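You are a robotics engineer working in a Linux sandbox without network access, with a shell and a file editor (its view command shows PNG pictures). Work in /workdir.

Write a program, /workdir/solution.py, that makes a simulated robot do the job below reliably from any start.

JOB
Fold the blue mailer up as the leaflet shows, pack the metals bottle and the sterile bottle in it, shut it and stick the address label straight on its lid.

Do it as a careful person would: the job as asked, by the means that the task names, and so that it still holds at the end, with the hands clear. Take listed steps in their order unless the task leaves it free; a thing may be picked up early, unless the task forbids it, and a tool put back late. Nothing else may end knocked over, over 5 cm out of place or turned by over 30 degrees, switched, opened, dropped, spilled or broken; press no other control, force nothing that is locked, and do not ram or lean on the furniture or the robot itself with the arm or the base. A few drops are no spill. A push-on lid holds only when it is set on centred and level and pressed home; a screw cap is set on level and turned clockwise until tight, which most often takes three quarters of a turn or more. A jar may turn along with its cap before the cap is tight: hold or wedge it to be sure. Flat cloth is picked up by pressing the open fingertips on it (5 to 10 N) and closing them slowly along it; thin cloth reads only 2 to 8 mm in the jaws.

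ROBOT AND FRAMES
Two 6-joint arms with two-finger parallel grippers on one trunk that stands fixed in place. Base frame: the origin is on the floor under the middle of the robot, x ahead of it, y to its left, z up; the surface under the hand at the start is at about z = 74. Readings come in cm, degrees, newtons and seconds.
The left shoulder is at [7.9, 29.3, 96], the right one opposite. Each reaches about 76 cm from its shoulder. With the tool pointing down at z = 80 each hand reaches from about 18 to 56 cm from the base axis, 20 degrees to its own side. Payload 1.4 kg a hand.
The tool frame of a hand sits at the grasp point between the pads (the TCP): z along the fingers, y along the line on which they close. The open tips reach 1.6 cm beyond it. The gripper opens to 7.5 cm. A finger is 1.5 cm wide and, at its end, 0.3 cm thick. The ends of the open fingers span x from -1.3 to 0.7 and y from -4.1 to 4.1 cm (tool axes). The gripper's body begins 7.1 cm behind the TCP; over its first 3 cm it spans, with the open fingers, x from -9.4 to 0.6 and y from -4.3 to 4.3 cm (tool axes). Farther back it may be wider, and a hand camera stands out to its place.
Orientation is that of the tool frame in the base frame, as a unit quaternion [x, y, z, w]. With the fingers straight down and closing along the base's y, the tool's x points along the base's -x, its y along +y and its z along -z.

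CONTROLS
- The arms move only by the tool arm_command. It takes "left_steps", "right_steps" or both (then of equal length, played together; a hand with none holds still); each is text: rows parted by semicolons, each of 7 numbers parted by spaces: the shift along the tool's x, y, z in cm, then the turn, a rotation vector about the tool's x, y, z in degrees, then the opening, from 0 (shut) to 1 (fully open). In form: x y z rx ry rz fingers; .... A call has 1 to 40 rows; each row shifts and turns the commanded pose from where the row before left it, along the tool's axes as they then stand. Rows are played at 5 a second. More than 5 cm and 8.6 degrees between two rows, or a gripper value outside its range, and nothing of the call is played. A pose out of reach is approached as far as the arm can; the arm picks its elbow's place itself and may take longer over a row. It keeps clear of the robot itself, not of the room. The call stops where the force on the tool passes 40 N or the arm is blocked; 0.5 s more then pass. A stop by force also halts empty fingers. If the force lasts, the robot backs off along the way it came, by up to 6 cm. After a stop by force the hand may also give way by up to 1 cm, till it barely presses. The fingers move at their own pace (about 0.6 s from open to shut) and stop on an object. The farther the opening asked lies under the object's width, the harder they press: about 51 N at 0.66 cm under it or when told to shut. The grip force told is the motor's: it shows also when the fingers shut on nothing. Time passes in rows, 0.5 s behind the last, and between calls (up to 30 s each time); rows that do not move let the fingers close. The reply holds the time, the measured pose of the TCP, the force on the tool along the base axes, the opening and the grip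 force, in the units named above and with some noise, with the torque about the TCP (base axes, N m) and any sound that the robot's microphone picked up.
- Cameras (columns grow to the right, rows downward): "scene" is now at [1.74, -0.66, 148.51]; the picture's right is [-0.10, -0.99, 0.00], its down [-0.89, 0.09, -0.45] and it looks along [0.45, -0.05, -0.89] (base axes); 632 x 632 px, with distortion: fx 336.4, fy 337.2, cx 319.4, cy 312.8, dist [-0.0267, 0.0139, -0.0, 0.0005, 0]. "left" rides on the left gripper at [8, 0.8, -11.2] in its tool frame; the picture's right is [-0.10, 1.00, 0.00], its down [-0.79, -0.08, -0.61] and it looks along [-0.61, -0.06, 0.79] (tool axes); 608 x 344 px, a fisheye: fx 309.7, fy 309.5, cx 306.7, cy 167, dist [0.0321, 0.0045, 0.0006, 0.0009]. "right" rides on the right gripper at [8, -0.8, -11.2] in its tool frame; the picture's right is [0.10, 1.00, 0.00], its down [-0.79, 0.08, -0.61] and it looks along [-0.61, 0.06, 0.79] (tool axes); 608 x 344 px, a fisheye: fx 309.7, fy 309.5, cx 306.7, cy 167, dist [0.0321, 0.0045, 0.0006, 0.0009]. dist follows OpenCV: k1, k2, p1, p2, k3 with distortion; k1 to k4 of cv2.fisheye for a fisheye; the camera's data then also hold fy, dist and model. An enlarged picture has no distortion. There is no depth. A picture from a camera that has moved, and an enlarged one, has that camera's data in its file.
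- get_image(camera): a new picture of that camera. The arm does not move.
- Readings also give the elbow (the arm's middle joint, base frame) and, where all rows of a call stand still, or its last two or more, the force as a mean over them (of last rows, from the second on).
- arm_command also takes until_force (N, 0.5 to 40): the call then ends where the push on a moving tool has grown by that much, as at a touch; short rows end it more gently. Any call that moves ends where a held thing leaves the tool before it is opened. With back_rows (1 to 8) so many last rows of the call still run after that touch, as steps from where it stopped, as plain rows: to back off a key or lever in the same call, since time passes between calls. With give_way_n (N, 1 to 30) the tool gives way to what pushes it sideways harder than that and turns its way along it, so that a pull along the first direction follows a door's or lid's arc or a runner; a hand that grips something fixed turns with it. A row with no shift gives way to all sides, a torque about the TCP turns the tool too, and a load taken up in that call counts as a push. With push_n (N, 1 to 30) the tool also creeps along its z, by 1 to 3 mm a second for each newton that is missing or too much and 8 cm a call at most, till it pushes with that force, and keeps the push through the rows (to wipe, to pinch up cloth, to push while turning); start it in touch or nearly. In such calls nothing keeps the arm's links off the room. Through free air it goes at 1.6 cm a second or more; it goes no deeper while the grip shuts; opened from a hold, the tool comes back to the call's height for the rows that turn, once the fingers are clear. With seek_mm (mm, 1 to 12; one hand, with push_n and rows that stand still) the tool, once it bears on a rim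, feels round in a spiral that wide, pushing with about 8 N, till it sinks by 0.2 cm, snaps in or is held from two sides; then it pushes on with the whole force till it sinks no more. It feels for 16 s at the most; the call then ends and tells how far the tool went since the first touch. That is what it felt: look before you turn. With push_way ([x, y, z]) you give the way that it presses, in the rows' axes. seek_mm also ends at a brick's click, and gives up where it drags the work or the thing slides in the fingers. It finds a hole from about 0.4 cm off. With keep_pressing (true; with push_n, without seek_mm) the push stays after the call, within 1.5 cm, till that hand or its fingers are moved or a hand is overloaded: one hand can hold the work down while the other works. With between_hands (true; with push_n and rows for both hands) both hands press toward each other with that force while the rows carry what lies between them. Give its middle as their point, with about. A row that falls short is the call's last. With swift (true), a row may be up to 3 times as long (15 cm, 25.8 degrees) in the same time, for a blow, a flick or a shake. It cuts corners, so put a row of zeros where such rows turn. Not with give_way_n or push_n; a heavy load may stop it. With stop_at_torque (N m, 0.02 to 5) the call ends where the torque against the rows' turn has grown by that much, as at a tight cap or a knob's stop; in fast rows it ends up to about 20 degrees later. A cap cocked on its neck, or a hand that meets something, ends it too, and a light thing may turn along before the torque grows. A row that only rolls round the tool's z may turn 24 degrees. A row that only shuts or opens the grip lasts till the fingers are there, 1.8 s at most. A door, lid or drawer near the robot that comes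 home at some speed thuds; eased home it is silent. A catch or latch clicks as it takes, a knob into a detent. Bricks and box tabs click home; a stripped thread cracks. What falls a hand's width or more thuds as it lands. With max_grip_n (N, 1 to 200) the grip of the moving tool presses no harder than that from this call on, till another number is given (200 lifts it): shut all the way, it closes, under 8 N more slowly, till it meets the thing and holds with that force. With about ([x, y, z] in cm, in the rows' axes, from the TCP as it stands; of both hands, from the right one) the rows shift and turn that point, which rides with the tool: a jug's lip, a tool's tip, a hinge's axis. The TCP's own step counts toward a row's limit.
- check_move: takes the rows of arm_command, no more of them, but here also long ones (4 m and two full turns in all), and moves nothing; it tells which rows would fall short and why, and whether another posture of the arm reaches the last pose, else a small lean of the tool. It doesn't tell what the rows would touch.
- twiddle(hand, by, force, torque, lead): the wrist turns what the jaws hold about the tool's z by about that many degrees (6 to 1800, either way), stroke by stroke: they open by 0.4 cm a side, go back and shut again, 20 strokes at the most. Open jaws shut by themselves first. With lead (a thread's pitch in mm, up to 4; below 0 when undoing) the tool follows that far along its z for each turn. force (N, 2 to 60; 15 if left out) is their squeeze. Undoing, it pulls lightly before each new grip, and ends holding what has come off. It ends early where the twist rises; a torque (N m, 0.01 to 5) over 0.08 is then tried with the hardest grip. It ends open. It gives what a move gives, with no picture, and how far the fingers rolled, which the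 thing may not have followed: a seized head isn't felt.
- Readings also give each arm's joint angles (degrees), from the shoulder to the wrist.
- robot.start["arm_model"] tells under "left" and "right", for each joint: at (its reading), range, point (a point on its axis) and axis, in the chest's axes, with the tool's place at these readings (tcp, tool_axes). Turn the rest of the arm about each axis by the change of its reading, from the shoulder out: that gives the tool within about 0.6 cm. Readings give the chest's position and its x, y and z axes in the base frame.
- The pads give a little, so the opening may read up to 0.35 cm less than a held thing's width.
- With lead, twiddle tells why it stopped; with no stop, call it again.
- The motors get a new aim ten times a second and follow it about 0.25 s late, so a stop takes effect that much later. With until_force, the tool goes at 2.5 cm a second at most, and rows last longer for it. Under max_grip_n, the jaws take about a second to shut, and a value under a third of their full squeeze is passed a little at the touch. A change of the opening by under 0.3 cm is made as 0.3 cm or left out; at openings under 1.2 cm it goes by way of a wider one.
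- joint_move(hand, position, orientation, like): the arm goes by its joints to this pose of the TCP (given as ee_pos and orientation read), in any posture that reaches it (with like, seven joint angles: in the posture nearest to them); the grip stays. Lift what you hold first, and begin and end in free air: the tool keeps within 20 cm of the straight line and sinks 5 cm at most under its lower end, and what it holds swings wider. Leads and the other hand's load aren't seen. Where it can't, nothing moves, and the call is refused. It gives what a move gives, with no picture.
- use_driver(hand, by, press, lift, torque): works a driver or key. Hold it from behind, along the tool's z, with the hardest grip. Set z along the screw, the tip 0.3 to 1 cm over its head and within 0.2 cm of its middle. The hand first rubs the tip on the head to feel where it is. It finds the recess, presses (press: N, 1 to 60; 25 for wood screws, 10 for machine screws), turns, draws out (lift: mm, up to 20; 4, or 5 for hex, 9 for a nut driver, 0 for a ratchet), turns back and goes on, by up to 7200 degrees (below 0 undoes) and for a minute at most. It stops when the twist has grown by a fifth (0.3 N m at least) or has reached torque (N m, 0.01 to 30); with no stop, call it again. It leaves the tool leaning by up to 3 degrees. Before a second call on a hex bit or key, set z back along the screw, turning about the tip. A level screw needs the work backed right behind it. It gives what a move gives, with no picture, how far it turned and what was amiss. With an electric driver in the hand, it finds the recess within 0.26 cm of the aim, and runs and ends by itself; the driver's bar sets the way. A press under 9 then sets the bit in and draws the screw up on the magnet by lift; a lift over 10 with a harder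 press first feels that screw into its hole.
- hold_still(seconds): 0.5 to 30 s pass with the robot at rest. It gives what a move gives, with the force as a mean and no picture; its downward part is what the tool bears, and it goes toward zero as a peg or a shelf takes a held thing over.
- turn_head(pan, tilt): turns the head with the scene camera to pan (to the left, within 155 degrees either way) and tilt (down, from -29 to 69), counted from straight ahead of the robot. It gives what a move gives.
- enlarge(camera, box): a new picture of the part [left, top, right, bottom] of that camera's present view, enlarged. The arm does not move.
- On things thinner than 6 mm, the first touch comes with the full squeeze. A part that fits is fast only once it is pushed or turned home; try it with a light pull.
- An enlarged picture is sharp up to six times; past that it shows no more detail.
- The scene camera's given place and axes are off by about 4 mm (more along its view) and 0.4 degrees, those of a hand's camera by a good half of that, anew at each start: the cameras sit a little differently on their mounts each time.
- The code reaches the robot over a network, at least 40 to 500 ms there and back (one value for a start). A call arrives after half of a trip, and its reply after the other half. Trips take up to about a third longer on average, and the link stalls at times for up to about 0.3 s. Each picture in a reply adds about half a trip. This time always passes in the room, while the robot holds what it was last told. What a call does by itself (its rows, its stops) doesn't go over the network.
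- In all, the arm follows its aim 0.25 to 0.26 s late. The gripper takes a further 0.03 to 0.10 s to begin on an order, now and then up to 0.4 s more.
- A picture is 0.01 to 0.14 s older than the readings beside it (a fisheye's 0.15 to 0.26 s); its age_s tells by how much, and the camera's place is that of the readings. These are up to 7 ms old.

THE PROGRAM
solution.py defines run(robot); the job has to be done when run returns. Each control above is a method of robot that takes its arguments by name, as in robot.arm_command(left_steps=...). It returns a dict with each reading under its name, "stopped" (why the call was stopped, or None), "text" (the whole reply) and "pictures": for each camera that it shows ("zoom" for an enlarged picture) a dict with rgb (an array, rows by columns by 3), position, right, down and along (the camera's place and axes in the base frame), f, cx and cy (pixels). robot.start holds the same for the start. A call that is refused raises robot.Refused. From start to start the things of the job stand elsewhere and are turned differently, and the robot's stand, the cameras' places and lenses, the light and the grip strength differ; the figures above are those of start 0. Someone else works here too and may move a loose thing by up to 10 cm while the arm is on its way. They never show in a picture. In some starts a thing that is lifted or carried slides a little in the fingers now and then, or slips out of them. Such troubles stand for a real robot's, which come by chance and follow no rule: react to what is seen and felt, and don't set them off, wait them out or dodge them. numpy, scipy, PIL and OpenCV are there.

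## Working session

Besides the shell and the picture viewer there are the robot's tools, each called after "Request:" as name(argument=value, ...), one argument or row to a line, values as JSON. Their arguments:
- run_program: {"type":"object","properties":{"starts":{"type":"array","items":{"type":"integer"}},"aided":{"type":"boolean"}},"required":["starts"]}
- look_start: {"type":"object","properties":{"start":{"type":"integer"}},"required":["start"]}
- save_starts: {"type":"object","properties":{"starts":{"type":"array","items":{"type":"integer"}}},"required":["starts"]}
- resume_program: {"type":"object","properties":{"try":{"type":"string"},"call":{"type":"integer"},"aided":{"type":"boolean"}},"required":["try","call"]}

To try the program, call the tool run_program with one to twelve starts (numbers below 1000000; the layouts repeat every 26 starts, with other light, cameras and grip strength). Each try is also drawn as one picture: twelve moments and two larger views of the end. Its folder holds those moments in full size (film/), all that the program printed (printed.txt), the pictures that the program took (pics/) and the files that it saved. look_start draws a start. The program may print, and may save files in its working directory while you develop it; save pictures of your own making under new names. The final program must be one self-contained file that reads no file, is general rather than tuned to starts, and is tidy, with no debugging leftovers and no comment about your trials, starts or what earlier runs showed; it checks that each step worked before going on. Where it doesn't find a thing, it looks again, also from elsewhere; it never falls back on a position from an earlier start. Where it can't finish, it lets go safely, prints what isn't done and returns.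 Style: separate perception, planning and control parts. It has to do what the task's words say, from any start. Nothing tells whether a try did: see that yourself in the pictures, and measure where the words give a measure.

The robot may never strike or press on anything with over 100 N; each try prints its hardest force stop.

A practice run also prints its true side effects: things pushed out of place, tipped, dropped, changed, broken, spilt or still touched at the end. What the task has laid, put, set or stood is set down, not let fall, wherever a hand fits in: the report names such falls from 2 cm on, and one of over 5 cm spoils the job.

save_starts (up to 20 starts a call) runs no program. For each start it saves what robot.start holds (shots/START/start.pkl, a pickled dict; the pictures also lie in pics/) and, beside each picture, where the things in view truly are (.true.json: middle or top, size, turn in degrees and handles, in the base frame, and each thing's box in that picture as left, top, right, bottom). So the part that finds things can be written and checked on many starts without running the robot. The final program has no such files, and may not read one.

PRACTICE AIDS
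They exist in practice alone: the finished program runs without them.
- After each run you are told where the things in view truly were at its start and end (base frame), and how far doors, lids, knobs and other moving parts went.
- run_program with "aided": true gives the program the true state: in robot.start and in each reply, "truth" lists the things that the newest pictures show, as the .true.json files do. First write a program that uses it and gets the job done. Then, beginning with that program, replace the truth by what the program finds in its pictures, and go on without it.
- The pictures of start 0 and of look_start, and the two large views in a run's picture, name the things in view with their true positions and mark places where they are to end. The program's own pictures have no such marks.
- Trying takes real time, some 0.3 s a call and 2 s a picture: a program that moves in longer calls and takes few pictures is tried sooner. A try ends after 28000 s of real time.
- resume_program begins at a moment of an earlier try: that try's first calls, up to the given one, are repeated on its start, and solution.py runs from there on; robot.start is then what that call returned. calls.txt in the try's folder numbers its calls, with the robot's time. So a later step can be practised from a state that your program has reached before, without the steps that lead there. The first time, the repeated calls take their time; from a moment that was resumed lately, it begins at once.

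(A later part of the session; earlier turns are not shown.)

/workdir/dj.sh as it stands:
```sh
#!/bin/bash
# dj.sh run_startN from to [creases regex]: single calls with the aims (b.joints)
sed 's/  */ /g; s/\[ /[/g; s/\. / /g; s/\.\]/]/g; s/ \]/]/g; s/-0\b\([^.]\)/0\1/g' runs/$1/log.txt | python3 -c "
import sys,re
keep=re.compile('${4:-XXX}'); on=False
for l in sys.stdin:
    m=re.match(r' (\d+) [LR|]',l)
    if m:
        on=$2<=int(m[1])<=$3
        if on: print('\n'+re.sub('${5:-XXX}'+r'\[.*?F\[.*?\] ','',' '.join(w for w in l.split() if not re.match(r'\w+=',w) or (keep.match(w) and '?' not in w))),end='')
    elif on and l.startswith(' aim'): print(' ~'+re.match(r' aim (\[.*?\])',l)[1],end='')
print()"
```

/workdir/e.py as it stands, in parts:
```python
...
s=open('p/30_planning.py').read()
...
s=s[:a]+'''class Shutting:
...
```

```bash
cd /workdir && sed -n 1,353p p/50_job.py
```

```text
# ======================================================================================================
# The job
# ======================================================================================================

BOTTLES = tuple(CAP_CHANNEL)
HEAD_TILT = 62
TUCK_REST = 58


def both(parts, value):
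    return {f'{hand} {part}': value for hand in HANDS for part in parts}


class Job:
    """The steps in their order. Each is checked with the cameras, and tried again if it didn't work."""

    def __init__(self, body):
        self.body, self.scene = body, Scene(body)
        self.hands, self.bench = Hands(body, self.scene), self.scene.bench
        self.chains = {hand: arm.chain for hand, arm in body.arms.items()}

    @property
    def mailer(self):
        return self.scene.mailer

    @property
    def angles(self):
        return self.scene.mailer.angles

    def expect(self, angles):
        self.scene.mailer = self.mailer.folded(angles)

    def steps(self):
        return {'finding the things': self.survey,
                'laying the blank square': self.lay_out,
                'checking the arms against the blank': self.calibrate,
                'raising the front and back walls': self.raise_walls,
                'turning the ears in': self.fold_ears,
                'rolling the side walls': self.roll_sides,
                'folding the wings and the tuck flap': self.fold_lid_flaps,
                'packing the bottles': self.pack,
                'shutting the lid': self.shut,
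                'sticking the label on': self.stick_label}

    def run(self):
        left = self.steps()
        try:
            for name, step in self.steps().items():
                step()
                del left[name]
        except Trouble as trouble:
            print(f'Stopped because {trouble}. Not done: {", ".join(left)}.')
            self.hands.withdraw()
        with contextlib.suppress(Trouble):
            self.hands.park()

    # ---- What the steps share ----

    def insist(self, fault, work, look, done, passable=None, tries=4):
        """Works and looks till the work is done; after the last try a passable result will do."""
        for _ in range(tries):
            if done():
                return
            try:
                work()
            except Trouble:
                self.hands.withdraw()
            look()
        if not (passable or done)():
            raise Trouble(fault)

    def look(self, ranges=None, guesses=({},)):
        self.hands.rest()
        if self.scene.look(ranges, guesses) < 0.85:
            self.hands.park()
            turn = 60 if self.angles['front'] > 65 else 180
            self.scene.mailer = self.scene.finder(self.body.overview()).search(self.mailer, 25, turn)
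            if self.scene.look(ranges, guesses) < 0.7:
                raise Trouble('the mailer does not look as it should')

    def find(self, *names):
        """Looks for things; for those that aren't seen at once, again with the head turned and the arms elsewhere."""
        for out, pan in ((8, 0), (0, 14), (10, -14)):
            self.hands.park(out)
            view = self.body.turn_head(pan, HEAD_TILT)
            names = [name for name in names if not self.scene.find(view, name)]
            if not names:
                break
        if pan:
            self.body.turn_head(0, HEAD_TILT)
        if names:
            raise Trouble(f'the {names[0]} is not to be seen')

    def hand_for(self, thing):
        return 'left' if thing.origin[1] > self.mailer.origin[1] else 'right'

    def set_aside(self, name, card, suits):
        bottle, others = self.bench.bottles[name], self.bench.balls(name)
        hand = self.hand_for(bottle)
        plan = plan_carry(self.chains[hand], hand, bottle, spots_aside(hand, bottle, self.bench, others, card, suits),
                          ASIDE_LEANS, np.vstack([others, card_balls(self.mailer, 0.6)]))
        if not plan:
            raise Trouble(f'the {name} is out of reach')
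        self.hands.carry(name, plan)

    def clear_away(self, path, needs):
        """Sets aside the bottles that are in the way of the mailer on a path, or of the hands' aims."""
        card = np.vstack([pose.cloud()[::3] for pose in path])

        def clear(bottle):
            return not in_the_way(self.chains, bottle, card, needs)

        for name in [name for name, bottle in self.bench.bottles.items() if not is_inside(self.mailer, bottle)]:
            self.insist(f'the {name} is in the way', lambda: self.set_aside(name, card, clear), lambda: self.find(name),
                        lambda: clear(self.bench.bottles[name]), lambda: True, tries=2)

    def make_room(self, needs, hands=HANDS, from_edge=6.0, ample=9.0):
        """Moves the mailer and the bottles as a step needs it, and gives the hand that suits the step best.

        Needs gives the aims of the step for a mailer and a leading hand.
        """
        start = self.mailer
        square = start.moved(*start.origin[:2], FACING) if abs(wrap(start.yaw - FACING)) > 6 else start
        places = {hand: best_place(self.chains, square, self.bench, needs(square, hand), from_edge, ample) for hand in hands}
        hand = min(hands, key=lambda each: places[each][1])
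        goal = places[hand][0]
        path = straight_path(start, goal.world(MIDDLE), wrap(goal.yaw - start.yaw))
        self.clear_away(path, needs(goal, hand))
        if np.abs(goal.pose - start.pose).max() > 1:
            if self.angles['lid'] > 20 and min(self.angles[f'{each} outer'] for each in HANDS) > 80:
                self.hands.shift(path)
            elif self.angles['front'] > 65:
                self.hands.tow(towing_hand(self.chains, path, self.bench.balls()), path)
            else:
                self.hands.slide(sliding_stroke(path), path, 10)
            self.look()
        return hand

    # ---- Getting ready ----

    def survey(self):
        self.hands.park()
        self.scene.survey_bench(self.body.turn_head(0, HEAD_TILT))
        self.find('mailer', 'label', *BOTTLES)

    def lay_out(self):
        """Turns the blank's front wall to the robot, which takes a fingertip of each hand."""
        goal = best_place(self.chains, Mailer(40, 4, FACING), self.bench, {}, FRONT_ON_TABLE)[0]

        def work():
            slip = np.clip(0.4 * wrap(FACING - self.mailer.yaw), -12, 12)
            path = turning_path(self.mailer, goal.moved(*goal.origin[:2], FACING + slip), self.bench)
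            stroke = turning_stroke(self.chains, path, self.bench)
            self.clear_away(path, stroke)
            self.hands.slide(stroke, path, 9)

        def within(turn, shift):
            return lambda: abs(wrap(self.mailer.yaw - FACING)) < turn and np.linalg.norm(self.mailer.origin - goal.origin) < shift

        self.insist('the blank does not turn', work, self.look, within(7, 5), within(20, 12), tries=10)

    def calibrate(self):
        """Finds the head camera's error, and each arm's from its camera's pictures of the flat blank."""
        self.hands.park()
        self.scene.look()
        self.scene.calibrate_head()
        for hand in HANDS:
            misfits = []
            self.insist(f'the {hand} camera does not find the blank', lambda: misfits.append(self.hands.calibrate(hand)),
                        lambda: (self.hands.park(), self.scene.look()), lambda: min(misfits, default=9) < 1.0,
                        lambda: bool(misfits), tries=3)

    # ---- Folding ----

    def prise(self, flap, creases, hands, tops, enough, least, from_edge=6.0):
        """Lifts a flat flap till its creases keep so much of a bend that a finger gets under it."""
        tops = itertools.chain(tops, itertools.repeat(tops[-1]))

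        def work():
            top = next(tops)
            hand = self.make_room(lambda mailer, each: Prising(mailer, each, flap).needs(top), hands, from_edge)
            self.hands.prise(Prising(self.mailer, hand, flap), top)

        def lifted(angle):
            return lambda: sum(self.angles[name] for name in creases) >= angle

        self.insist(f'the {creases[0]} flap does not come up', work, lambda: self.look(dict.fromkeys(creases, (0, 36))),
                    lifted(enough), lifted(least), tries=6)

    def fold_wall(self, fold, enough, least, ear_angle=None):
        """Pushes the front or the back wall round; past upright its ears meet the side flaps and bend outward."""
        name, ears = fold.panel, [f'{fold.panel} ear']

        def work():
            hand = self.make_room(fold.needs)
            other, excess = OTHER[hand], 0.0
            if name == 'front' and self.angles[name] < 30:
                excess = self.hands.touch_off(hand, self.mailer.aim((SIDE[hand] * 5.5, -2, 0), attitude(hand, *fold.keys[0][3:]), 0), CARD)
                self.hands.rest([hand])
            self.hands.pin({other: fold.pin(self.mailer, other)}, fold.force, OPEN_APPROACH)
            self.hands.push_round(fold, hand, excess)
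            self.expect({name: max(rest_after(fold.keys[-1][0]), self.angles[name])} | (both(ears, ear_angle) if ear_angle else {}))
            self.hands.rest([hand])
            self.hands.unpin([other], OPEN_APPROACH)

        ranges = {name: (0, 110)} | both(ears, (-60, 30)) | ({'lid': (-18, 30)} | both(['wing'], (-18, 42)) if name == 'back' else {})
        self.insist(f'the {name} wall does not stay up', work, lambda: self.look(ranges),
                    lambda: self.angles[name] >= enough, lambda: self.angles[name] >= least)

    def raise_walls(self):
        self.prise('front', ['front'], HANDS, (25, 37), 13, 9, FRONT_ON_TABLE)
        if self.angles['back'] + self.angles['base'] < 14:
            hand = self.make_room(lambda mailer, each: {each: Prising(mailer, each, 'back ear').needs(34)[each]
                                                        + Prising(mailer, each, 'back').needs(49)[each]})
            self.prise('back ear', [f'{hand} back ear'], [hand], (36, 42), 9, 6)
            self.prise('back', ['back', 'base'], [hand], (49,), 14, 10)
        self.fold_wall(BACK_UP, 38, 30)
        self.fold_wall(FRONT_OVER, 83, 76, -36)
        self.fold_wall(BACK_OVER, 83, 76, -25)

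    def fold_ears(self):
        for hand in HANDS:
            self.fold_ears_of(hand)

    def fold_ears_of(self, hand):
        other, ears = OTHER[hand], {fold.name(hand): fold for fold in (BACK_EAR, FRONT_EAR)}

        def below(angle):
            return [name for name in ears if self.angles[name] < angle]

        def needs(mailer, _):
            return {hand: [aim for name in below(72) for aim in ears[name].needs(mailer, hand)[hand]], other: [base_pin(mailer, other)]}

        def work():
            self.make_room(needs, [hand])
            self.hands.pin({other: base_pin(self.mailer, other)}, 24)
            for name in below(72):
                self.hands.push_round(ears[name], hand)
                self.expect({name: 82})
            self.hands.unpin([other])

        ranges = dict.fromkeys(ears, (-30, 102)) | dict.fromkeys(('front', 'back'), (70, 100))
        self.insist(f'the {hand} ears do not stay in', work, lambda: self.look(ranges), lambda: not below(72), lambda: not below(55))

    def roll_sides(self):
        """A wing that is bent forward only lets the side flap pass while the back wall still leans back."""
        for hand in sorted(HANDS, key=lambda hand: -self.angles[f'{hand} wing']):
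            self.roll_side(hand)

    def roll_side(self, hand):
        """A side wall is locked when both its tabs have clicked and it stays upright."""
        creases = [f'{hand} {part}' for part in ('inner', 'top', 'outer')]
        locked, sprung, flat = (dict(zip(creases, angles)) for angles in ((90, 90, 90), (70, 30, 50), (0, 0, 0)))
        locked |= dict.fromkeys(('front', 'back', f'{hand} front ear', f'{hand} back ear'), 90)

        def clicked():
            return self.body.clicks >= 2

        def upright():
            return self.angles[creases[2]] > 80

        def work():
            self.make_room(lambda mailer, _: SideWall(mailer, hand).needs(), [hand])
            wall = SideWall(self.mailer, hand)
            self.body.clicks *= upright()
            self.hands.raise_side(wall)
            self.hands.lock_side(wall, clicked)

        def look():
            self.look({creases[2]: (0, 96)}, [locked, sprung, flat])
            if upright() and clicked():
                self.expect(locked)
            elif self.angles[creases[2]] > 30:
                self.expect(dict(zip(creases, (60, 40))))

        self.insist(f'the {hand} wall does not lock', work, look, lambda: clicked() and upright(), tries=5)
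        self.scene.locked |= set(locked)

    def fold_lid_flaps(self):
        wings = {hand: f'{hand} wing' for hand in HANDS}

        def work():
            hand = self.make_room(lid_flap_needs)
            other, hands = OTHER[hand], self.hands
            flat = self.angles[wings[other]] < 30
            if flat:
                hands.hold_lid(other)
            else:
                hands.take_front_wall(hand)
                hands.pinch_wing(other)
                hands.leave_front_wall(hand)
            if self.angles['tuck'] < 35:
                hands.push_round(TUCK, hand)
                self.expect({'tuck': TUCK_REST})
            hands.pinch_wing(hand)
            if flat:
                hands.let_go_of_lid(other)
                hands.pinch_wing(other)
            for each in (other, hand):
                hands.let_go_of_wing(each)
            self.expect(both(['wing'], 103))

        def folded(wing):
            return lambda: min(self.angles[name] for name in wings.values()) >= wing and self.angles['tuck'] >= 35

        def look():
            self.look({'lid': (-18, 30)} | both(['wing'], (-30, 110)), [{'tuck': TUCK_REST}, {'tuck': 5}])
            self.hands.look_from_side()

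        self.insist("the lid's flaps do not stay in", work, look, folded(85), folded(75))
        self.scene.locked |= set(wings.values())

    # ---- Packing, shutting and labelling ----

    def laying_grip(self):
        hand = self.hand_for(self.bench.feeder)
        return LabelGrip(hand, label_grip(self.chains[hand], hand, self.bench.feeder).heading, 22)

    def make_room_to_finish(self):
        """Puts the mailer where it can stay for the last three steps, and gives the hand that shuts it best."""
        laying, packing = self.laying_grip(), {self.hand_for(bottle) for bottle in self.bench.bottles.values()}

        def needs(mailer, hand):
            steps = Shutting(mailer, hand).needs(), laying_needs(mailer, laying)
            return {each: [aim for step in steps for aim in step[each]] + packing_needs(mailer, each) * (each in packing) for each in HANDS}

        return self.make_room(needs, ample=17)

    def pack(self):
        self.find(*BOTTLES)
        self.make_room_to_finish()
        for name in sorted(BOTTLES, key=lambda name: np.linalg.norm(self.bench.bottles[name].origin - self.mailer.origin)):
            self.insist(f'the {name} is not in the mailer', lambda: self.pack_bottle(name), lambda: (self.find(*BOTTLES), self.scene.look({'lid': (-18, 30)})),
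                        lambda: is_inside(self.mailer, self.bench.bottles[name]), tries=5)
        self.bench.bottles.clear()

    def pack_bottle(self, name):
        """Sets a bottle in the mailer; one that lies so that no grip serves for this is first laid down elsewhere."""
        hand, others = self.hand_for(self.bench.bottles[name]), self.bench.loose(name)
        slot = max((-SIDE[hand] * SLOT, SIDE[hand] * SLOT), key=lambda u: min(6, distance([self.mailer.world((u, 0, 1.5))], others)))
        balls = np.vstack([self.bench.balls(name), card_balls(self.mailer, 0.6)])

        def packing(bottle):
            return plan_carry(self.chains[hand], hand, bottle, spots_inside(self.mailer, hand, slot), PACKING_LEANS, balls)

        plan = packing(self.bench.bottles[name])
        if plan:
            self.hands.carry(name, plan)
        else:
            self.set_aside(name, self.mailer.cloud(), packing)
```

```bash
cd /workdir && ls runs/124_start24/pics | sed -n '/^6[0-3]/p' | grep png | tr '\n' ' '; grep -n "^BOTTLE\b\|^BOTTLE \|^CAP\|^TIP\|^CARD\|^JAW" p/*.py; grep -n "def bottle_outline\|def bottle_points\|def fit_bottle" -A26 p/20_perception.py | head -90; grep -n "def wing_wrap" -B22 -A24 p/30_planning.py; grep -n "6[12][0-9] " runs/124_start24/log.txt | grep -i "bottle\|metals" | head
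```

```text
613_zoom.png 616_right.png 618_zoom.png p/10_geometry.py:28:TIP = 1.6
p/10_geometry.py:29:JAW = 7.5
p/10_geometry.py:147:CARD = 0.16
p/10_geometry.py:148:BOTTLE = 3.4
p/20_perception.py:428:CAP_CHANNEL = {'metals bottle': 0, 'sterile bottle': 1}
441:def fit_bottle(view, name, guess, reach=4.0, turn=180):
442-    """The frame of a lying bottle, with v toward its cap; None if the picture doesn't show it there."""
443-    colour, bright = tint(view.smooth, CAP_CHANNEL[name]), np.log(view.brightness + 8)
444-    marks = [(colour, 1.0, grid((-.8, 0, .8), (2.5, 2.9, 3.3), [2.8])),
445-             (colour, 0.6, grid((-1.1, -.4, .4, 1.1), (.6, 1.1), [BOTTLE])),
446-             (colour, -1.5, grid((-1.3, 0, 1.3), (-3, -2, -1, 0), [BOTTLE])),
447-             (colour, -0.5, grid((-1.9, 1.9), (.5, 1.2, 2.9), [BOTTLE])),
448-             *outline_marks(bright, 1.5, 1.6, (-3.45, 1.55), BOTTLE, (0.2, 0.45))]
449-    frame, worth = fit_marks(view, marks, guess, reach, turn)
450-    return frame if worth > 0.9 else None
451-
452-
453-def spot_labels(view, edge):
454-    """Roughly where the label may be, likeliest first: white patches that jut out over the edge of a dark block."""
455-    picture, points = view.from_above((edge, -65), (60, 130), 0.5, TABLE + FEEDER_TOP)
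456-    red, _, blue = (np.log(picture + 8) - table_colour(view)).transpose(2, 0, 1).astype(np.float32)
457-    light = np.clip(red, -0.3, 0.2)
458-    dark = np.clip(-red, 0, 0.5) * (blue - red < 0.4) * (picture.min(2) > 0)
459-    around = grid(*[np.arange(-12, 12.1, 0.5)] * 2)
460-
461-    def mean(image, part):
462-        return cv2.filter2D(image, -1, (part / part.sum()).reshape(49, 49), borderType=cv2.BORDER_CONSTANT)
463-
464-    def worth(yaw):
465-        u, v = (around @ rot(Z, yaw)[:2, :2]).T
466-        beside = (abs(u) > 3.4) & (abs(u) < 5.5) & (v > -0.5) & (v < 4)
467-        feeder = [mean(dark, part) for part in (beside & (u > 0), beside & (u < 0), (abs(u) < 5.5) & (v > 4.6) & (v < 9.5))]
524-        aim.twist = self.mailer.way(0, self.side * twist, 0)
525-        return aim
526-
527-    def needs(self):
528-        other = OTHER[self.hand]
529-        return {self.hand: self.wedge()[::3] + self.roll()[::2] + [self.rocked(-18)],
530-                other: [on_front_wall(self.mailer, other, 0, tilt) for tilt in (0, self.TILT)]}
531-
532-
533-def astride_lid(mailer, hand, out, before, gap, push=(0, 0, 0)):
534-    """Jaws that come from the side; the front fingertip is so far out from the wing's crease and before the lid."""
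535-    lean = mailer.angles['back'] + mailer.angles['lid'] - 90
536-    place = mailer.on('lid', SIDE[hand] * (8.76 + out), 16, before)
537-    axes = rot(X, lean) @ attitude(hand, np.interp(out, (-1, 2), (72, 62)), 0, 90)
538-    return by_finger(mailer, place, axes, gap, -Y, push)
539-
540-
541-def beside_lid(mailer, hand):
542-    """Where open jaws are just clear of a flat wing, on their way to the lid."""
543-    return astride_lid(mailer, hand, 5, 3, 6).but(3 * Z)
544-
545-
546:def wing_wrap(mailer, hand, radius=2.2):
547-    """Aims on which the front finger takes a wing round its crease till the jaws could pinch it to the lid."""
548-    aims = [astride_lid(mailer, hand, 2.4, -behind, 5.5) for behind in (3.4, 2.7, 2, 1.4, 0.7)]
549-    for angle in range(0, 141, 14):
550-        normal = mailer.folded({hand + ' wing': angle}).normal(hand + ' wing')
551-        force = crease_torque(hand + ' wing', angle, 0) / radius
552-        gap = np.interp(angle, (100, 140), (5.5, 2.6))
553-        aims.append(astride_lid(mailer, hand, radius * cos(angle), radius * sin(angle), gap, force * normal))
554-    return aims
555-
556-
557-def lid_flap_needs(mailer, hand):
558-    """The aims for the two wings, and for the tuck flap if this hand folds it."""
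559-    needs = {each: [beside_lid(mailer, each), *wing_wrap(mailer, each)[::5]] for each in HANDS}
560-    return needs | {hand: needs[hand] + TUCK.needs(mailer, hand)[hand]}
561-
562-
563-def side_view(mailer, hand):
564-    """A place from which the hand's camera looks along the lid's crease."""
565-    return mailer.aim((SIDE[hand] * 22, 0, 17), attitude(hand, 54, 0, 90), JAW)
566-
567-
568-BACKSTOP_APPROACH = [(8, 3, 3), (0, 1, 1.2), (0, 0, 1)]
569-
570-
1122: find#616 metals  [43. 52. 95.] d [0.7 0.3] 5
```

```bash
cd /workdir && ls runs/124_start24/pics | grep png | tail -50 | tr '\n' ' '; ls runs/124_start24 runs/124_start24/film | head -80 | tr '\n' ' '; sed -n 615,640p runs/124_start24/calls.txt | cut -c1-120; sed -n '/^ 625 /,/^ 630 /p' runs/124_start24/log.txt
```

```text
451_zoom.png 454_zoom.png 491_zoom.png 493_zoom.png 527_zoom.png 529_zoom.png 558_zoom.png 560_zoom.png 568_zoom.png 570_zoom.png 613_zoom.png 616_right.png 618_zoom.png 651_zoom.png 654_right.png 659_scene.png 660_zoom.png 661_zoom.png 664_left.png 669_zoom.png 676_scene.png 677_zoom.png 678_zoom.png 679_zoom.png 682_left.png 687_zoom.png 694_scene.png 695_zoom.png 696_zoom.png 697_zoom.png 700_right.png 702_zoom.png 710_zoom.png 713_zoom.png 728_zoom.png 731_right.png 735_zoom.png 741_zoom.png 743_zoom.png 777_zoom.png 780_right.png 782_zoom.png 814_zoom.png 817_right.png 819_zoom.png 852_zoom.png 855_right.png 858_zoom.png 891_zoom.png 894_right.png runs/124_start24: calls.txt film film.png log.txt look0009.pkl look0024.pkl look0036.pkl look0039.pkl look0070.pkl look0100.pkl look0111.pkl look0122.pkl look0150.pkl look0162.pkl look0173.pkl look0184.pkl look0195.pkl look0206.pkl look0218.pkl look0228.pkl look0256.pkl look0293.pkl look0302.pkl look0326.pkl look0336.pkl look0374.pkl look0399.pkl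 look0437.pkl look0471.pkl look0501.pkl look0511.pkl look0554.pkl look0591.pkl look0618.pkl look0636.pkl look0649.pkl look0667.pkl look0679.pkl look0714.pkl look0750.pkl look0788.pkl look0826.pkl pics printed.txt side0557.pkl side0594.pkl side0639.pkl side0670.pkl side0717.pkl side0753.pkl side0791.pkl side0829.pkl solution.py state0009.json state0010.json state0011.json state0012.json state0024.json state0036.json state0039.json state0070.json state0100.json state0111.json state0122.json state0139.json state0150.json state0162.json state0173.json state0184.json state0195.json state0206.json state0218.json state0228.json state0256.json state0293.json state0302.json state0326.json state0336.json state0374.json 615 1440.8 s get_image
616 1441.4 s enlarge
617 1442.2 s enlarge
618 1443.0 s enlarge
619 1446.9 s arm_command
620 1448.3 s hold_still
621 1448.7 s get_image
622 1452.5 s arm_command
623 1456.5 s arm_command
624 1458.8 s arm_command
625 1463.9 s arm_command
626 1464.3 s enlarge
627 1470.9 s arm_command
628 1472.9 s arm_command
629 1475.2 s arm_command
630 1478.9 s arm_command
631 1483.5 s arm_command
632 1484.9 s turn_head
633 1485.3 s get_image
634 1486.0 s enlarge
635 1486.8 s enlarge
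636 1487.6 s enlarge
637 1495.0 s arm_command
638 1496.5 s hold_still
639 1496.9 s get_image
640 1503.7 s arm_command
```

```bash
cd /workdir && python3 -c "
import cv2,numpy as np
d='runs/124_start24/pics/'
ims=[cv2.imread(d+f) for f in ('678_zoom.png','682_left.png','687_zoom.png','697_zoom.png')]
ims=[cv2.resize(i,(i.shape[1]*400//i.shape[0],400)) for i in ims]
cv2.imwrite('v/s.png',np.hstack(ims))"; grep -n "^ 62[0-9] \|^ aim" runs/124_start24/log.txt | sed -n '/ 624 /,/ 629 /p' | cut -c1-260
```

```text
(no output)
```

View /workdir/v/s.png

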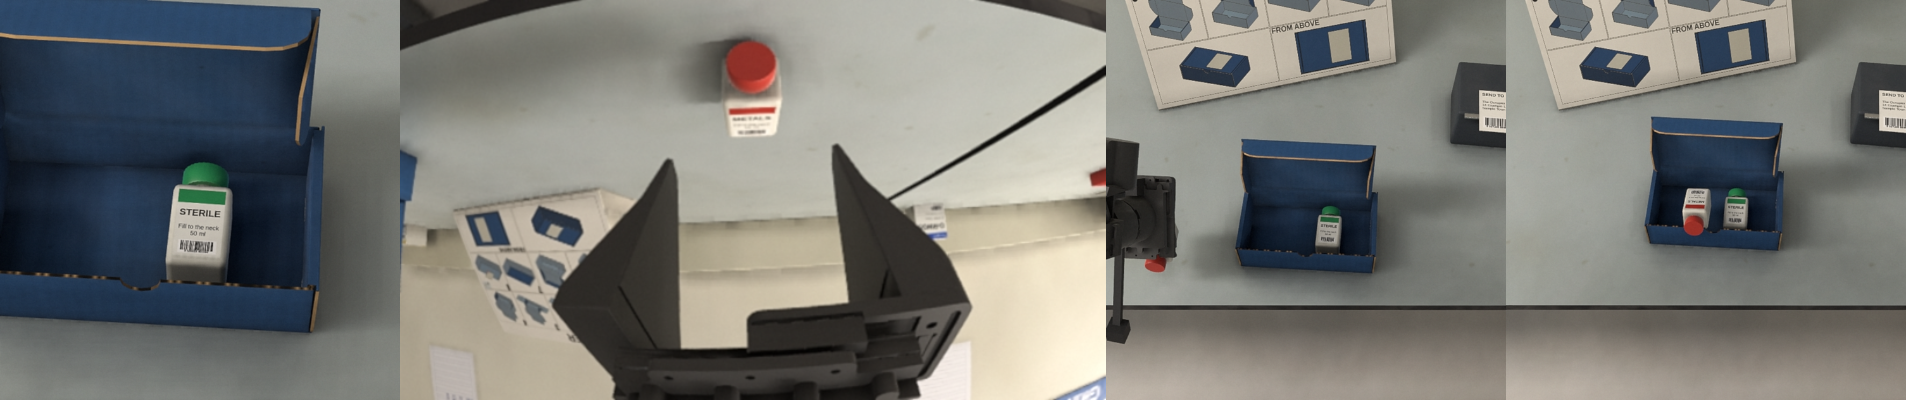

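```bash
cd /workdir && ./dj.sh 124_start24 525 590 'lid|LW|RW' | cut -c1-140; grep -n "def on_front_wall" -A8 p/30_planning.py; grep -n "def base_pin" -A6 p/30_planning.py; grep -n "def against" -A8 p/*.py; grep -n "^TUCK\b\|^TUCK " -A4 p/30_planning.py
```

```text
525 L[-6.6 5.5 10.9]0.1/60 <72 F[-1 1 -2] R[3 4.5 22.6]0.0/43 <55 F[0 -1 -2] | [0.4 -1] 0 RW=17 ~[-6.6 5.4 10.8] ~[3 4.6 22.8]
526 L[-6.6 5.5 11]0.1/60 <72 F[-1 2 -2] R[14.2 11.9 14.3]5.5/0 <62 F[0 2 1] | [0.5 -1] 0 RW=17 ~[14.2 12.1 14.7]
527 L[-6.6 5.5 11]0.1/60 <72 F[-2 2 -2] R[11.4 11.7 10.8]5.5/0 <62 F[1 1 2] | [0.5 -1] 0 RW=17 ~[11.2 11.6 10.7]
528 L[-6.6 5.3 10.7]0.1/60 <72 F[-1 4 -2] R[11.3 8.9 10.4]5.5/0 <62 F[0 6 -2] | [0.5 -1.2] 0 RW=17 ~[-6.6 5.4 10.8] ~[11.2 8.9 10.7]
529 L[-6.6 5.1 10.4]0.1/60 <72 F[-1 -4 1] R[10.4 6.4 10.6]5.5/0 <63 F[2 7 -2] | [0.4 -1.4] -1 RW=47 ~[-6.6 5.4 10.8] ~[10.4 6.7 10.8]
530 L[-6.7 5.2 10.5]0.1/60 <72 F[-2 3 -2] R[8 5.9 11.5]5.5/0 <71 F[2 0 2] | [0.2 -1.2] 0 RW=108 ~[-6.6 5.4 10.8] ~[8.5 6 10.8]
531 L[-6.8 5.4 10.7]0.1/60 <72 F[0 1 -2] R[7.4 6 11]2.6/1 <72 F[1 1 -2] | [0.2 -0.9] 1 RW=169 ~[-6.6 5.4 10.8] ~[7.1 5.3 10.8]
532 L[-6.6 5.5 10.8]0.1/60 <72 F[-2 2 -2] R[7 6 11.1]2.6/1 <72 F[0 3 -1] | [0.5 -0.9] 0 RW=172 ~[-6.6 5.4 10.8] ~[7.1 5.3 10.8]
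533 L[-6.7 5.8 10.8]0.1/60 <72 F[0 0 -1] R[6.5 5.3 11]0.4/60 <72 F[3 -1 2] | [0.2 -0.4] -1 RW=172 ~[-6.6 5.4 10.8] ~[6.6 5.2 10.8]
534 L[-6.5 4.7 10.6]6.0/0 <72 F[-1 5 -2] R[6.6 5.3 10.8]0.3/60 <72 F[2 0 1] | [0.1 -0.2] -3 RW=172 ~[-6.6 5.4 10.8]
535 L[-13.7 5.4 13.5]6.0/0 <62 F[1 1 -2] R[6.6 5.3 10.7]0.3/60 <72 F[1 0 2] | [0.1 -0.2] -3 RW=172 ~[-13.8 5.4 13.8]
536 L[-14.1 11.8 14.2]5.7/0 <63 F[3 -7 0] R[6.6 5.3 10.7]0.3/60 <72 F[2 0 2] | [0.1 -0.2] -4 RW=172 ~[-14.2 12.1 14.7]
537 L[-11.2 11.4 10.3]5.7/0 <62 F[-1 -1 2] R[6.6 5.3 10.7]0.3/60 <72 F[0 0 2] | [0 -0.2] -4 RW=172 ~[-11.2 11.6 10.7]
538 L[-11.2 9.2 10.6]5.6/0 <62 F[-2 6 0] R[6.6 4.8 10.7]0.3/60 <72 F[0 -4 1] | [0 -1.1] -2 LW=9 RW=172 ~[-11.2 8.9 10.7] ~[6.6 5.2 10.8]
539 L[-10.4 6.5 10.8]5.6/0 <63 F[-3 6 -1] R[6.6 4.9 10.7]0.3/60 <72 F[1 -1 -1] | [0 -1.1] -1 LW=70 RW=172 ~[-10.4 6.7 10.8] ~[6.6 5.2 10.8]
540 L[-7.3 5.4 11]5.7/0 <72 F[0 0 1] R[6.4 5.2 10.9]0.3/60 <72 F[0 2 -1] | [-0.2 -0.5] -2 LW=47 RW=172 ~[-8.5 6 10.8] ~[6.6 5.2 10.8]
541 L[-7.4 6.3 11.2]2.6/0 <71 F[-2 4 -2] R[6.5 5 10.8]0.3/60 <72 F[-1 2 -2] | [-0.1 -0.7] -4 LW=23 RW=172 ~[-7.1 5.3 10.8] ~[6.6 5.2 10.8]
542 L[-7.4 6 10.9]2.6/0 <71 F[-2 5 -1] R[6.5 5 10.8]0.3/60 <72 F[-1 3 -2] | [-0.1 -0.7] -4 LW=26 RW=172 ~[-7.1 5.3 10.8] ~[6.6 5.2 10.8]
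543 L[-7.3 5.4 10.5]2.6/0 <71 F[-2 2 -1] R[6.5 5 10.8]0.3/59 <72 F[0 2 -2] | [-0.1 -0.7] -4 LW=35 RW=172 ~[-7.1 5.3 10.8] ~[6.6 5.2 10.8]
544 L[-7.1 5.4 10.5]2.6/0 <71 F[-1 2 -2] R[6.5 4.9 10.8]0.3/60 <72 F[0 3 -2] | [-0.1 -0.7] -4 LW=35 RW=172 ~[-7.1 5.3 10.8] ~[6.6 5.2 10.8]
545 L[-6.8 5.8 11]0.1/32 <73 F[-4 5 1] R[6.7 5.1 10.7]0.3/60 <72 F[1 2 -2] | [0.1 -0.7] -1 LW=6 RW=172 ~[-6.6 5.2 10.8] ~[6.6 5.2 10.8]
546 L[-7 6.1 11.3]2.6/0 <73 F[2 -5 1] R[6.7 5.2 10.8]0.3/60 <72 F[0 1 -2] | [0 -0.5] -3 LW=25 RW=172 ~[-7.5 5.7 10.8]
547 L[-11.3 6.3 10.4]5.5/0 <67 F[3 -5 1] R[6.7 5.2 10.8]0.3/60 <72 F[-1 2 -1] | [0 -0.5] -3 LW=26 RW=172 ~[-11.3 6.6 10.8]
548 L[-15.2 6.5 14.4]5.5/0 <67 F[3 -5 1] R[6.7 5.2 10.8]0.3/60 <72 F[0 3 -2] | [0 -0.4] -4 LW=26 RW=172 ~[-15.3 6.6 14.8]
549 L[-15.2 6.4 14.4]5.5/0 <67 F[3 -5 0] R[7.4 6.7 11.3]2.6/0 <72 F[-1 -5 1] | [-0.6 1.2] 0 LW=26 RW=112 ~[7.5 5.7 10.8]
550 L[-15.3 6.5 14.4]5.5/0 <67 F[2 -5 0] R[11.2 6.7 10.9]5.5/0 <67 F[-1 -1 -2] | [-0.6 1.2] 0 LW=26 RW=104 ~[11.3 6.6 10.8]
551 L[-15.3 6.5 14.4]5.5/0 <67 F[3 -4 0] R[15.3 6.5 14.4]5.5/0 <67 F[-1 -1 -2] | [-0.6 1.2] 0 LW=26 RW=104 ~[15.3 6.6 14.8]
552 R[15.3 6.6 14.5]5.5/0 <67 F[-1 1 -2] | [-0.6 1.2] 0 LW=26 RW=104 ~[-25.3 -11.1 17]
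553 | [-0.6 1.2] 0 LW=26 RW=104 ~[26.6 -7.3 17]
555 | [0.5 -0.8] 0 LW=26 RW=104 ~[22 0 17]
558 L[-13.7 5 13.4]6.1/0 <62 F[1 -5 -1] | [0.5 -0.8] 0 LW=26 RW=104 ~[-13.8 5.2 13.8]
560 L[-6.5 5 10.8]6.1/0 <72 F[-2 4 -1] | [0.5 -0.8] 0 LW=26 RW=104 ~[-6.6 5.2 10.8]
561 L[-6.7 4.8 10.5]0.2/9 <72 F[2 -4 0] | [0.6 -1.5] -1 LW=4 RW=103 ~[-6.6 5.2 10.8]
562 L[-6.7 4.8 10.5]0.2/10 <72 F[2 -4 0] R[14.2 12 15.8]5.5/0 <62 F[1 -3 -1] | [0.6 -1.5] -1 LW=4 RW=103 ~[14.2 11.8 14.9]
563 L[-6.7 4.9 10.5]0.2/10 <72 F[2 -5 2] R[11.4 11.4 11.1]5.5/0 <62 F[0 0 2] | [0.6 -1.5] -1 LW=4 RW=103 ~[11.2 11.3 10.9]
564 L[-6.5 5 10.6]0.2/9 <72 F[-2 5 -2] R[11.3 8.7 10.6]5.5/0 <62 F[0 5 -2] | [0.9 -1.2] 0 LW=4 RW=103 ~[-6.6 5.2 10.8] ~[11.2 8.6 10.9]
565 L[-6.6 5.1 10.7]0.2/9 <72 F[1 0 -2] R[9.7 5.3 10.9]5.5/0 <65 F[0 4 -2] | [0.8 -1.2] -1 LW=4 RW=103 ~[-6.6 5.2 10.8] ~[10.4 6.4 10.8]
566 L[-6.4 4.9 10.8]0.2/11 <73 F[-3 6 -2] R[7.6 6.4 11.3]3.7/0 <72 F[2 0 2] | [1.1 -1.1] 2 RW=167 ~[-6.6 5.2 10.8] ~[7.5 5.2 10.8]
567 L[-6.7 4.8 10.7]0.2/11 <72 F[1 -4 1] R[7.4 5.9 11]2.6/1 <72 F[2 0 1] | [0.9 -1.1] 2 RW=172 ~[-6.6 5.2 10.8] ~[7.1 5 10.8]
568 L[-6.6 4.9 10.6]0.2/10 <72 F[0 -3 1] R[7.2 5.8 10.9]2.6/1 <72 F[2 -2 1] | [0.9 -1.2] 2 RW=172 ~[-6.6 5.2 10.8] ~[7.1 5 10.8]
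569 L[-6.4 5.2 10.7]0.2/9 <72 F[-3 5 -3] R[7.1 5.5 10.8]2.6/0 <72 F[1 -1 2] | [1 -1] 1 LW=3 RW=169 ~[-6.6 5.2 10.8] ~[7.1 5 10.8]
570 L[-6.7 5.6 10.8]0.2/9 <72 F[0 0 -3] R[6.5 5 10.9]0.4/60 <72 F[2 -1 2] | [0.4 -0.3] -1 LW=5 lid=2 RW=172 ~[-6.6 5.2 10.8] ~[6.6 5 10.8]
571 L[-6.5 4.8 10.5]6.0/0 <72 F[2 -4 0] R[6.5 5 10.9]0.4/60 <72 F[1 0 3] | [0.3 -0.3] -3 LW=17 RW=172 ~[-6.6 5.2 10.8]
572 L[-13.8 5.1 13.5]6.0/0 <62 F[1 1 -2] R[6.5 5 10.8]0.4/60 <72 F[2 -1 2] | [0.3 -0.3] -3 LW=17 lid=2 RW=172 ~[-13.8 5.2 13.8]
573 L[-14.1 12.6 15.9]5.5/0 <62 F[0 -3 -1] R[6.5 5 10.8]0.4/60 <72 F[0 -1 1] | [0.2 -0.3] -3 LW=17 lid=2 RW=172 ~[-14.2 11.8 14.9]
574 L[-11.2 11.3 10.5]5.5/0 <62 F[2 -6 1] R[6.5 5 10.8]0.4/60 <72 F[1 0 3] | [0.2 -0.3] -4 LW=17 lid=2 RW=172 ~[-11.2 11.3 10.9]
575 L[-11.1 8.7 10.6]5.5/0 <62 F[-3 6 -1] R[6.6 4.8 10.8]0.4/60 <72 F[0 -5 2] | [0.3 -0.5] -3 LW=22 lid=2 RW=172 ~[-11.2 8.6 10.9] ~[6.6 5 1
576 L[-10 5.6 10.8]5.5/0 <63 F[-2 5 -2] R[6.5 4.9 10.7]0.4/60 <72 F[1 0 2] | [0.2 -0.4] -3 LW=80 RW=172 ~[-10.4 6.4 10.8] ~[6.6 5 10.8]
577 L[-7.6 6 11.3]4.6/0 <72 F[-3 4 -2] R[6.6 4.8 10.8]0.4/60 <72 F[1 1 1] | [0.4 -0.4] -3 LW=120 lid=2 RW=172 ~[-7.9 5.4 10.8] ~[6.6 5 10.8]
578 L[-7.3 5.8 11.2]2.6/0 <72 F[-4 4 -1] R[6.6 4.9 10.8]0.4/60 <72 F[2 5 0] | [0.3 -0.3] -4 LW=136 RW=172 ~[-7.1 5 10.8] ~[6.6 5 10.8]
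579 L[-7.2 5.8 11.1]2.6/0 <72 F[-3 4 0] R[6.6 4.9 10.7]0.4/60 <72 F[3 0 1] | [0.2 -0.4] -5 LW=140 RW=172 ~[-7.1 5 10.8] ~[6.6 5 10.8]
580 L[-7.2 5.6 11]2.6/0 <72 F[-2 3 -1] R[6.5 4.8 10.8]0.4/60 <72 F[1 -3 1] | [0.2 -0.4] -4 LW=139 RW=172 ~[-7.1 5 10.8] ~[6.6 5 10.8]
581 L[-7.1 5.2 10.8]2.6/0 <72 F[-2 4 -2] R[6.4 4.7 10.7]0.4/60 <72 F[0 1 2] | [0.2 -0.4] -4 LW=135 RW=172 ~[-7.1 5 10.8] ~[6.6 5 10.8]
582 L[-6.7 5.2 10.9]0.4/50 <72 F[-4 4 2] R[6.8 4.8 10.8]0.4/60 <72 F[2 2 -1] | [0.8 -0.8] -1 LW=172 lid=2 RW=172 ~[-6.6 5 10.8] ~[6.6 5 10.8
583 L[-7 5.6 11]2.6/0 <73 F[2 -6 0] R[6.8 4.8 10.8]0.4/60 <72 F[-1 2 0] | [0.5 -0.5] -3 LW=141 RW=172 ~[-7.5 5.4 10.8]
584 L[-11.2 6.3 10.5]5.5/0 <67 F[1 -4 1] R[6.8 4.8 10.8]0.4/60 <72 F[-1 0 1] | [0.5 -0.4] -3 LW=93 RW=172 ~[-11.3 6.4 10.8]
585 L[-15.1 6.2 14.5]5.5/0 <67 F[3 -6 0] R[6.8 4.9 10.8]0.4/60 <72 F[0 1 -1] | [0.5 -0.4] -4 LW=93 RW=172 ~[-15.3 6.4 14.8]
586 L[-15.1 6.2 14.5]5.5/0 <67 F[3 -5 1] R[7.3 6.4 11.2]2.6/0 <72 F[1 -5 1] | [-0.5 1.3] 0 LW=93 RW=112 ~[7.5 5.4 10.8]
587 L[-15.2 6.2 14.4]5.5/0 <67 F[4 -5 0] R[11.1 6.2 10.6]5.5/0 <67 F[-1 0 -3] | [-0.5 1.3] 0 LW=93 RW=104 ~[11.3 6.4 10.8]
588 L[-15.2 6.2 14.4]5.5/0 <67 F[3 -6 1] R[15.1 6.3 14.6]5.5/0 <67 F[-2 0 -2] | [-0.5 1.3] 0 LW=93 RW=104 ~[15.3 6.4 14.8]
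589 R[15.2 6.3 14.7]5.5/0 <67 F[-1 0 -3] | [-0.5 1.3] 0 RW=104 ~[-25.1 -13.3 17]
590 | [-0.5 1.3] 0 LW=93 RW=104 ~[26.8 -9.4 17]
328:def on_front_wall(mailer, hand, gap=0.0, tilt=0.0):
329-    """Jaws astride the front wall; a tilt lifts the mailer's far end, about the crease on the hand's own side."""
330-    pivot, turn = SIDE[hand] * 9.58 * X, rot(Y, SIDE[hand] * tilt)
331-    return mailer.aim(pivot + turn @ ((SIDE[hand] * 4.5, -5.3, 2.7) - pivot), turn @ attitude(hand, 28, 0, 90), gap)
332-
333-
334-def towing_hand(chains, path, balls):
335-    """The hand that best takes the mailer along a path by its front wall."""
336-    def ease(hand):
317:def base_pin(mailer, hand, out=4.6, gap=5.5, lean=0.0):
318-    """Fingertips standing on the base, clear of raised walls."""
319-    axes = across(hand, lean)
320-    return mailer.aim((SIDE[hand] * out, -0.5, CARD + standoff(axes, Z)), axes, gap)
321-
322-
323-def at_side_wall(mailer, hand, off=0.0, force=0.0):
p/10_geometry.py:388:    def against(self, other):
p/10_geometry.py-389-        """This aim, with the force and the torque that balance some of the push of another; friction bears the rest."""
p/10_geometry.py-390-        return Aim(self.tip, self.axes, self.gap, -0.4 * other.push, 0.4 * np.cross(self.tip - other.tip, other.push))
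p/10_geometry.py-391-
p/10_geometry.py-392-    def toward(self, other, part):
p/10_geometry.py-393-        def mix(name):
p/10_geometry.py-394-            return getattr(self, name) * (1 - part) + getattr(other, name) * part
p/10_geometry.py-395-
p/10_geometry.py-396-        axes = self.axes @ turn_of(part * rotvec_of(self.axes.T @ other.axes))
459:TUCK = Fold('tuck', [(-30, -1, 23.7, 55, -10, 0), (40, -1, 23.7, 55, -10, 0), (80, -1, 23.5, 52, -5, 0), (110, -1, 23.2, 48, 4, 0)],
460-            [(4, 2, 5), (0, 0, 0)], [(4, 1, 5)], lead=4, braced=True)
461-
462-
463-FRONT_ON_TABLE = 11.9
```

```bash
cd /workdir && cat dev.py | head -120; grep -h "opening" runs/124_start24/printed.txt | head -3
```

```text
# ---- dev harness ----
import re,pickle,json,time,traceback
np.set_printoptions(precision=1,suppress=True,linewidth=190)
NAMES={'front wall':'front','back wall':'back','lid':'lid','tuck flap':'tuck'}
for _h in HANDS: NAMES|={_h+' front ear':_h+' front ear',_h+' back ear':_h+' back ear',_h+' outer wall':_h+' outer',_h+' wall top':_h+' top',_h+' inner wall':_h+' inner',_h+' lid wing':_h+' wing'}
ab=lambda k:''.join(w[0] for w in k.split()).upper() if ' ' in k else k
LOG=[]
def log(*a):
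    LOG.append(' '.join(map(str,a)))
    with open('log.txt','a') as f: f.write(LOG[-1]+'\n')
    if LOUD: print(LOG[-1])
LOUD=False; DETAIL=(); LIMIT=9999
class Limit(BaseException): pass
class DevBody(Body):
    chk=False; joints=False; snap=(); split=0; n0=0
    def __init__(s,robot,n=0):
        Body.__init__(s,robot); s.truth={}; s.n=n; s.note(robot.start)
    def note(s,r):
        for t in r.get('truth',[]): t['n']=s.n; s.truth[t['name'].replace('blue mailer ','')]=t
        T=s.truth
        if T.get('blue mailer',{}).get('n')!=s.n and all(T.get(k,{}).get('n')==s.n and T[k]['now']>80 for k in ('left wall top','right wall top')):
            l,r=(np.array(T[k]['centre']) for k in ('left wall top','right wall top')); T['blue mailer']=dict(centre=((l+r)/2).round(1).tolist(),yaw=round(np.degrees(np.arctan2(*(r-l)[1::-1]))),tilt=0,n=s.n)
    def call(s,c,**a):
        if s.n>=s.n0+LIMIT: raise Limit
        if c=='arm_command' and s.split and any(f.name in DETAIL for f in traceback.extract_stack()):
            R={k:v.split(';') for k,v in a.items() if k.endswith('steps')}; n=len(next(iter(R.values())))
            if n>s.split+2:
                r=s.call(c,**(a|{k:';'.join(v[:s.split]) for k,v in R.items()}))
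                if r['stopped']: return r
                r=s.call(c,**(a|{k:';'.join(v[s.split:]) for k,v in R.items()}))
                if r['stopped']: w=r['stopped'].split(); w[3]=str(int(w[3])+s.split); r['stopped']=' '.join(w)
                return r
        if c=='arm_command' and s.chk:
            t=s.robot.check_move(**{k:v for k,v in a.items() if k.endswith('steps')})['text']; s.n+=1
            if 'fall short' in t: log('  SHORT',s.n,re.sub(r'row [\d, ]+ \(','(',t)[:150])
        s.n+=1; r=Body.call(s,c,**a); s.note(r)
        if r.get('stopped'): log('  STOP',s.n,r['stopped'][:110])
        h=[l for l in r.get('text','').split('\n') if l.startswith('heard')]
        if h: log('  SOUND',s.n,h[0][:100])
        if c=='arm_command' and any(f.name in DETAIL for f in traceback.extract_stack()):
            s.job.note()
            for k in s.snap:
                cv2.imwrite('snap%04d_%s.png'%(s.n,k),s.robot.get_image(camera=k)['pictures'][k]['rgb'][:,:,::-1])
            s.n+=len(s.snap)
            if s.joints:
                for h,m in s.arms.items():
                    if h+'_steps' in a: log('       aim',s.job.mailer.local(m.aim.tip).round(1),'push',m.aim.push@s.job.mailer.axes,'q',m.q.round(),'lag',m.goal-m.q,'trim',m.trim,'off %.1f %.0f'%(np.linalg.norm(m.sent[0]-m.reading[0]),np.linalg.norm(rotvec_of(m.sent[1].T@m.reading[1]))),a[h+'_steps'].count(';')+1)
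        return r
    def reset(s,h):
        a=s.arms[h]; log('  RESET',s.n,h,(a.command-a.q-a.band).round(1)); Body.reset(s,h)
    def true(s):
        m=s.truth.get('blue mailer')
        return m and Mailer(*m['centre'][:2],m['yaw'],{NAMES[k]:t['now'] for k,t in s.truth.items() if k in NAMES})
_look=Scene.look
def dev_look(s,ranges=None,guesses=({},)):
    g=s.mailer; ov=_look(s,ranges,guesses); b=s.body; T=b.true(); m=s.mailer; T=T and (T.resting_on('back') if m.angles['base']>3 else T); ranges=ranges or {}
    stale={NAMES[k] for k,t in b.truth.items() if k in NAMES and t['n']!=b.n}
    pickle.dump(dict(pic={k:v for k,v in b.reply['pictures']['zoom'].items()},he=b.head_error,ob=s.other_blue,guess=(*g.origin[:2],g.yaw,g.angles),ranges=ranges,guesses=guesses,true=T and (*T.origin[:2],T.yaw,T.angles),stale=stale),open('look%04d.pkl'%b.n,'wb'))
    if T: log(' look#%d (%.1f %.1f %.0f)d%s%+.0f ov%.2f'%(b.n,*m.origin[:2],wrap(m.yaw),(m.origin-T.origin)[:2].round(1),wrap(m.yaw-T.yaw),ov),' '.join('%s=%.0f%s%s'%(ab(k),T.angles[k],'?'*(k in stale),'(%.0f)'%m.angles[k] if abs(m.angles[k]-T.angles[k])>4 else '') for k in PANELS if abs(m.angles[k]-T.angles[k])>8 and k not in stale or (k in ranges and max(abs(T.angles[k]),abs(m.angles[k]))>1.5)))
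    else: log(' look#%d (%.1f %.1f %.0f) ov%.2f'%(b.n,*m.origin[:2],wrap(m.yaw),ov),' '.join('%s=%.0f'%(ab(k),m.angles[k]) for k in ranges))
    b.job.save(); return ov
Scene.look=dev_look
_stray=MailerFinder.stray
def dev_stray(s,m):
    r=_stray(s,m)
    if r>.03: log('  stray %.2f'%r)
    return r
MailerFinder.stray=dev_stray
_find=Scene.find
def dev_find(s,view,name):
    ok=_find(s,view,name)
    if name!='mailer':
        f=s.bench.feeder if name=='label' else s.bench.bottles.get(name); t=s.body.truth.get('address label' if name=='label' else name)
        log(' find#%d'%s.body.n,name[:7],f.pose.round() if ok else 'NOT FOUND',*(('d',f.origin[:2]-t['centre'][:2],round(wrap(f.yaw-t['yaw']))) if ok and t else ()))
        s.body.job.save()
    return ok
Scene.find=dev_find
_near=Scene.label_near
def dev_near(s,g,h,slope=0.):
    f=_near(s,g,h,slope); t=s.body.truth.get('address label'); T=s.body.true()
    log(' label#%d'%s.body.n,'exp',g.pose,round(h,1),'seen',f and f.pose,*(('true',t['centre'],t['yaw'],t.get('tilt'),'?'*(t['n']!=s.body.n),'on box',T.local(t['centre']),round(wrap(t['yaw']-T.yaw))) if t and T else ())); return f
Scene.label_near=dev_near
_side=Hands.look_from_side
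def dev_side(s):
    _side(s); b=s.body; m=s.scene.mailer; T=b.truth
    pickle.dump(dict(pic=b.reply['pictures'],m=(*m.pose,m.angles)),open('side%04d.pkl'%b.n,'wb'))
    log(' side#%d'%b.n,*['%s=%s%s(%.0f)'%(ab(NAMES[k]),round(T[k]['now']) if k in T else '-','?'*(T.get(k,{}).get('n')!=b.n),m.angles[NAMES[k]]) for k in ('lid','tuck flap')]); b.job.save()
Hands.look_from_side=dev_side
def _traced(cls,name,show):
    f=getattr(cls,name)
    def g(s,*a,**k):
        n=s.body.n
        try: r=f(s,*a,**k)
        except Trouble as e: log('  !%s#%d-%d: %s'%(name,n,s.body.n,str(e)[:80])); raise
        if show: log(' %s#%d-%d'%(name,n,s.body.n),show(s,r,*a))
        return r
    setattr(cls,name,g)
for _n,_f in dict(calibrate=lambda s,r,h:'%s %.2f %s %s'%(h,r,s.arms[h].errors.offset,s.arms[h].errors.base),slide=lambda s,r,st,p,f:'%d/%d -> %s'%(len(next(iter(st.values()))),len(p),s.scene.mailer.pose.round()),
    shift=lambda s,r,p:'-> %s'%p[-1].pose.round(),tow=lambda s,r,h,p:'%s -> %s'%(h,p[-1].pose.round()),prise=lambda s,r,p,t:'%s %d'%(p.hand,t),push_round=lambda s,r,f,h,e=0:'%s %s %.1f'%(h,f.panel,e),raise_side=None,lock_side=lambda s,r,w,c:'%s clicks %d'%(w.hand,s.body.clicks),
    carry=lambda s,r,n,p:'%s %s %s -> %s'%(n[:7],p.hand,p.grip,p.goal.pose.round()),shut=lambda s,r,h:h,pin=None,pinch_wing=None,hold_lid=None,take_label=lambda s,r,g:(g.heading,g.pitch),lay_label=None,touch_off=None).items(): _traced(Hands,_n,_f)
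for _n in ('set_aside','make_room'): _traced(Job,_n,None)
_route=Surroundings.route
def dev_route(s,a,b,wanted=2.5):
    r,lack=_route(s,a,b,wanted); c=s.clearance(b)
    if lack>.3 or c<.3: log('  LACK',s.hand,round(lack,1),b.tip.round(),round(s.clearance(a),1),round(c,1))
    return r,lack
Surroundings.route=dev_route
class DevJob(Job):
    on=()
    def __init__(s,b): Job.__init__(s,b); b.job=s
    def save(s):
        b=s.body; m=s.mailer; B=s.bench
        json.dump(dict(E={h:a.errors.values.tolist() for h,a in b.arms.items()},bands={h:[a.bands[1].tolist(),a.bands[-1].tolist()] for h,a in b.arms.items()},he=b.head_error.tolist(),m=[*m.origin[:2],m.yaw,m.angles],
            edge=B.edge,ob=s.scene.other_blue.round(1).tolist(),leaflet=B.leaflet.tolist(),feeder=B.feeder and B.feeder.pose.tolist(),bottles={k:v.pose.tolist() for k,v in B.bottles.items()},gap={h:a.aim.gap for h,a in b.arms.items()},n=b.n),open('state%04d.json'%b.n,'w'),default=float)
    def load(s,S):
        b=s.body; B=s.bench; b.head_error=np.array(S['he']); s.scene.mailer=Mailer(*S['m'])
        for h in HANDS:
            if s.angles[h+' outer']>80:
```

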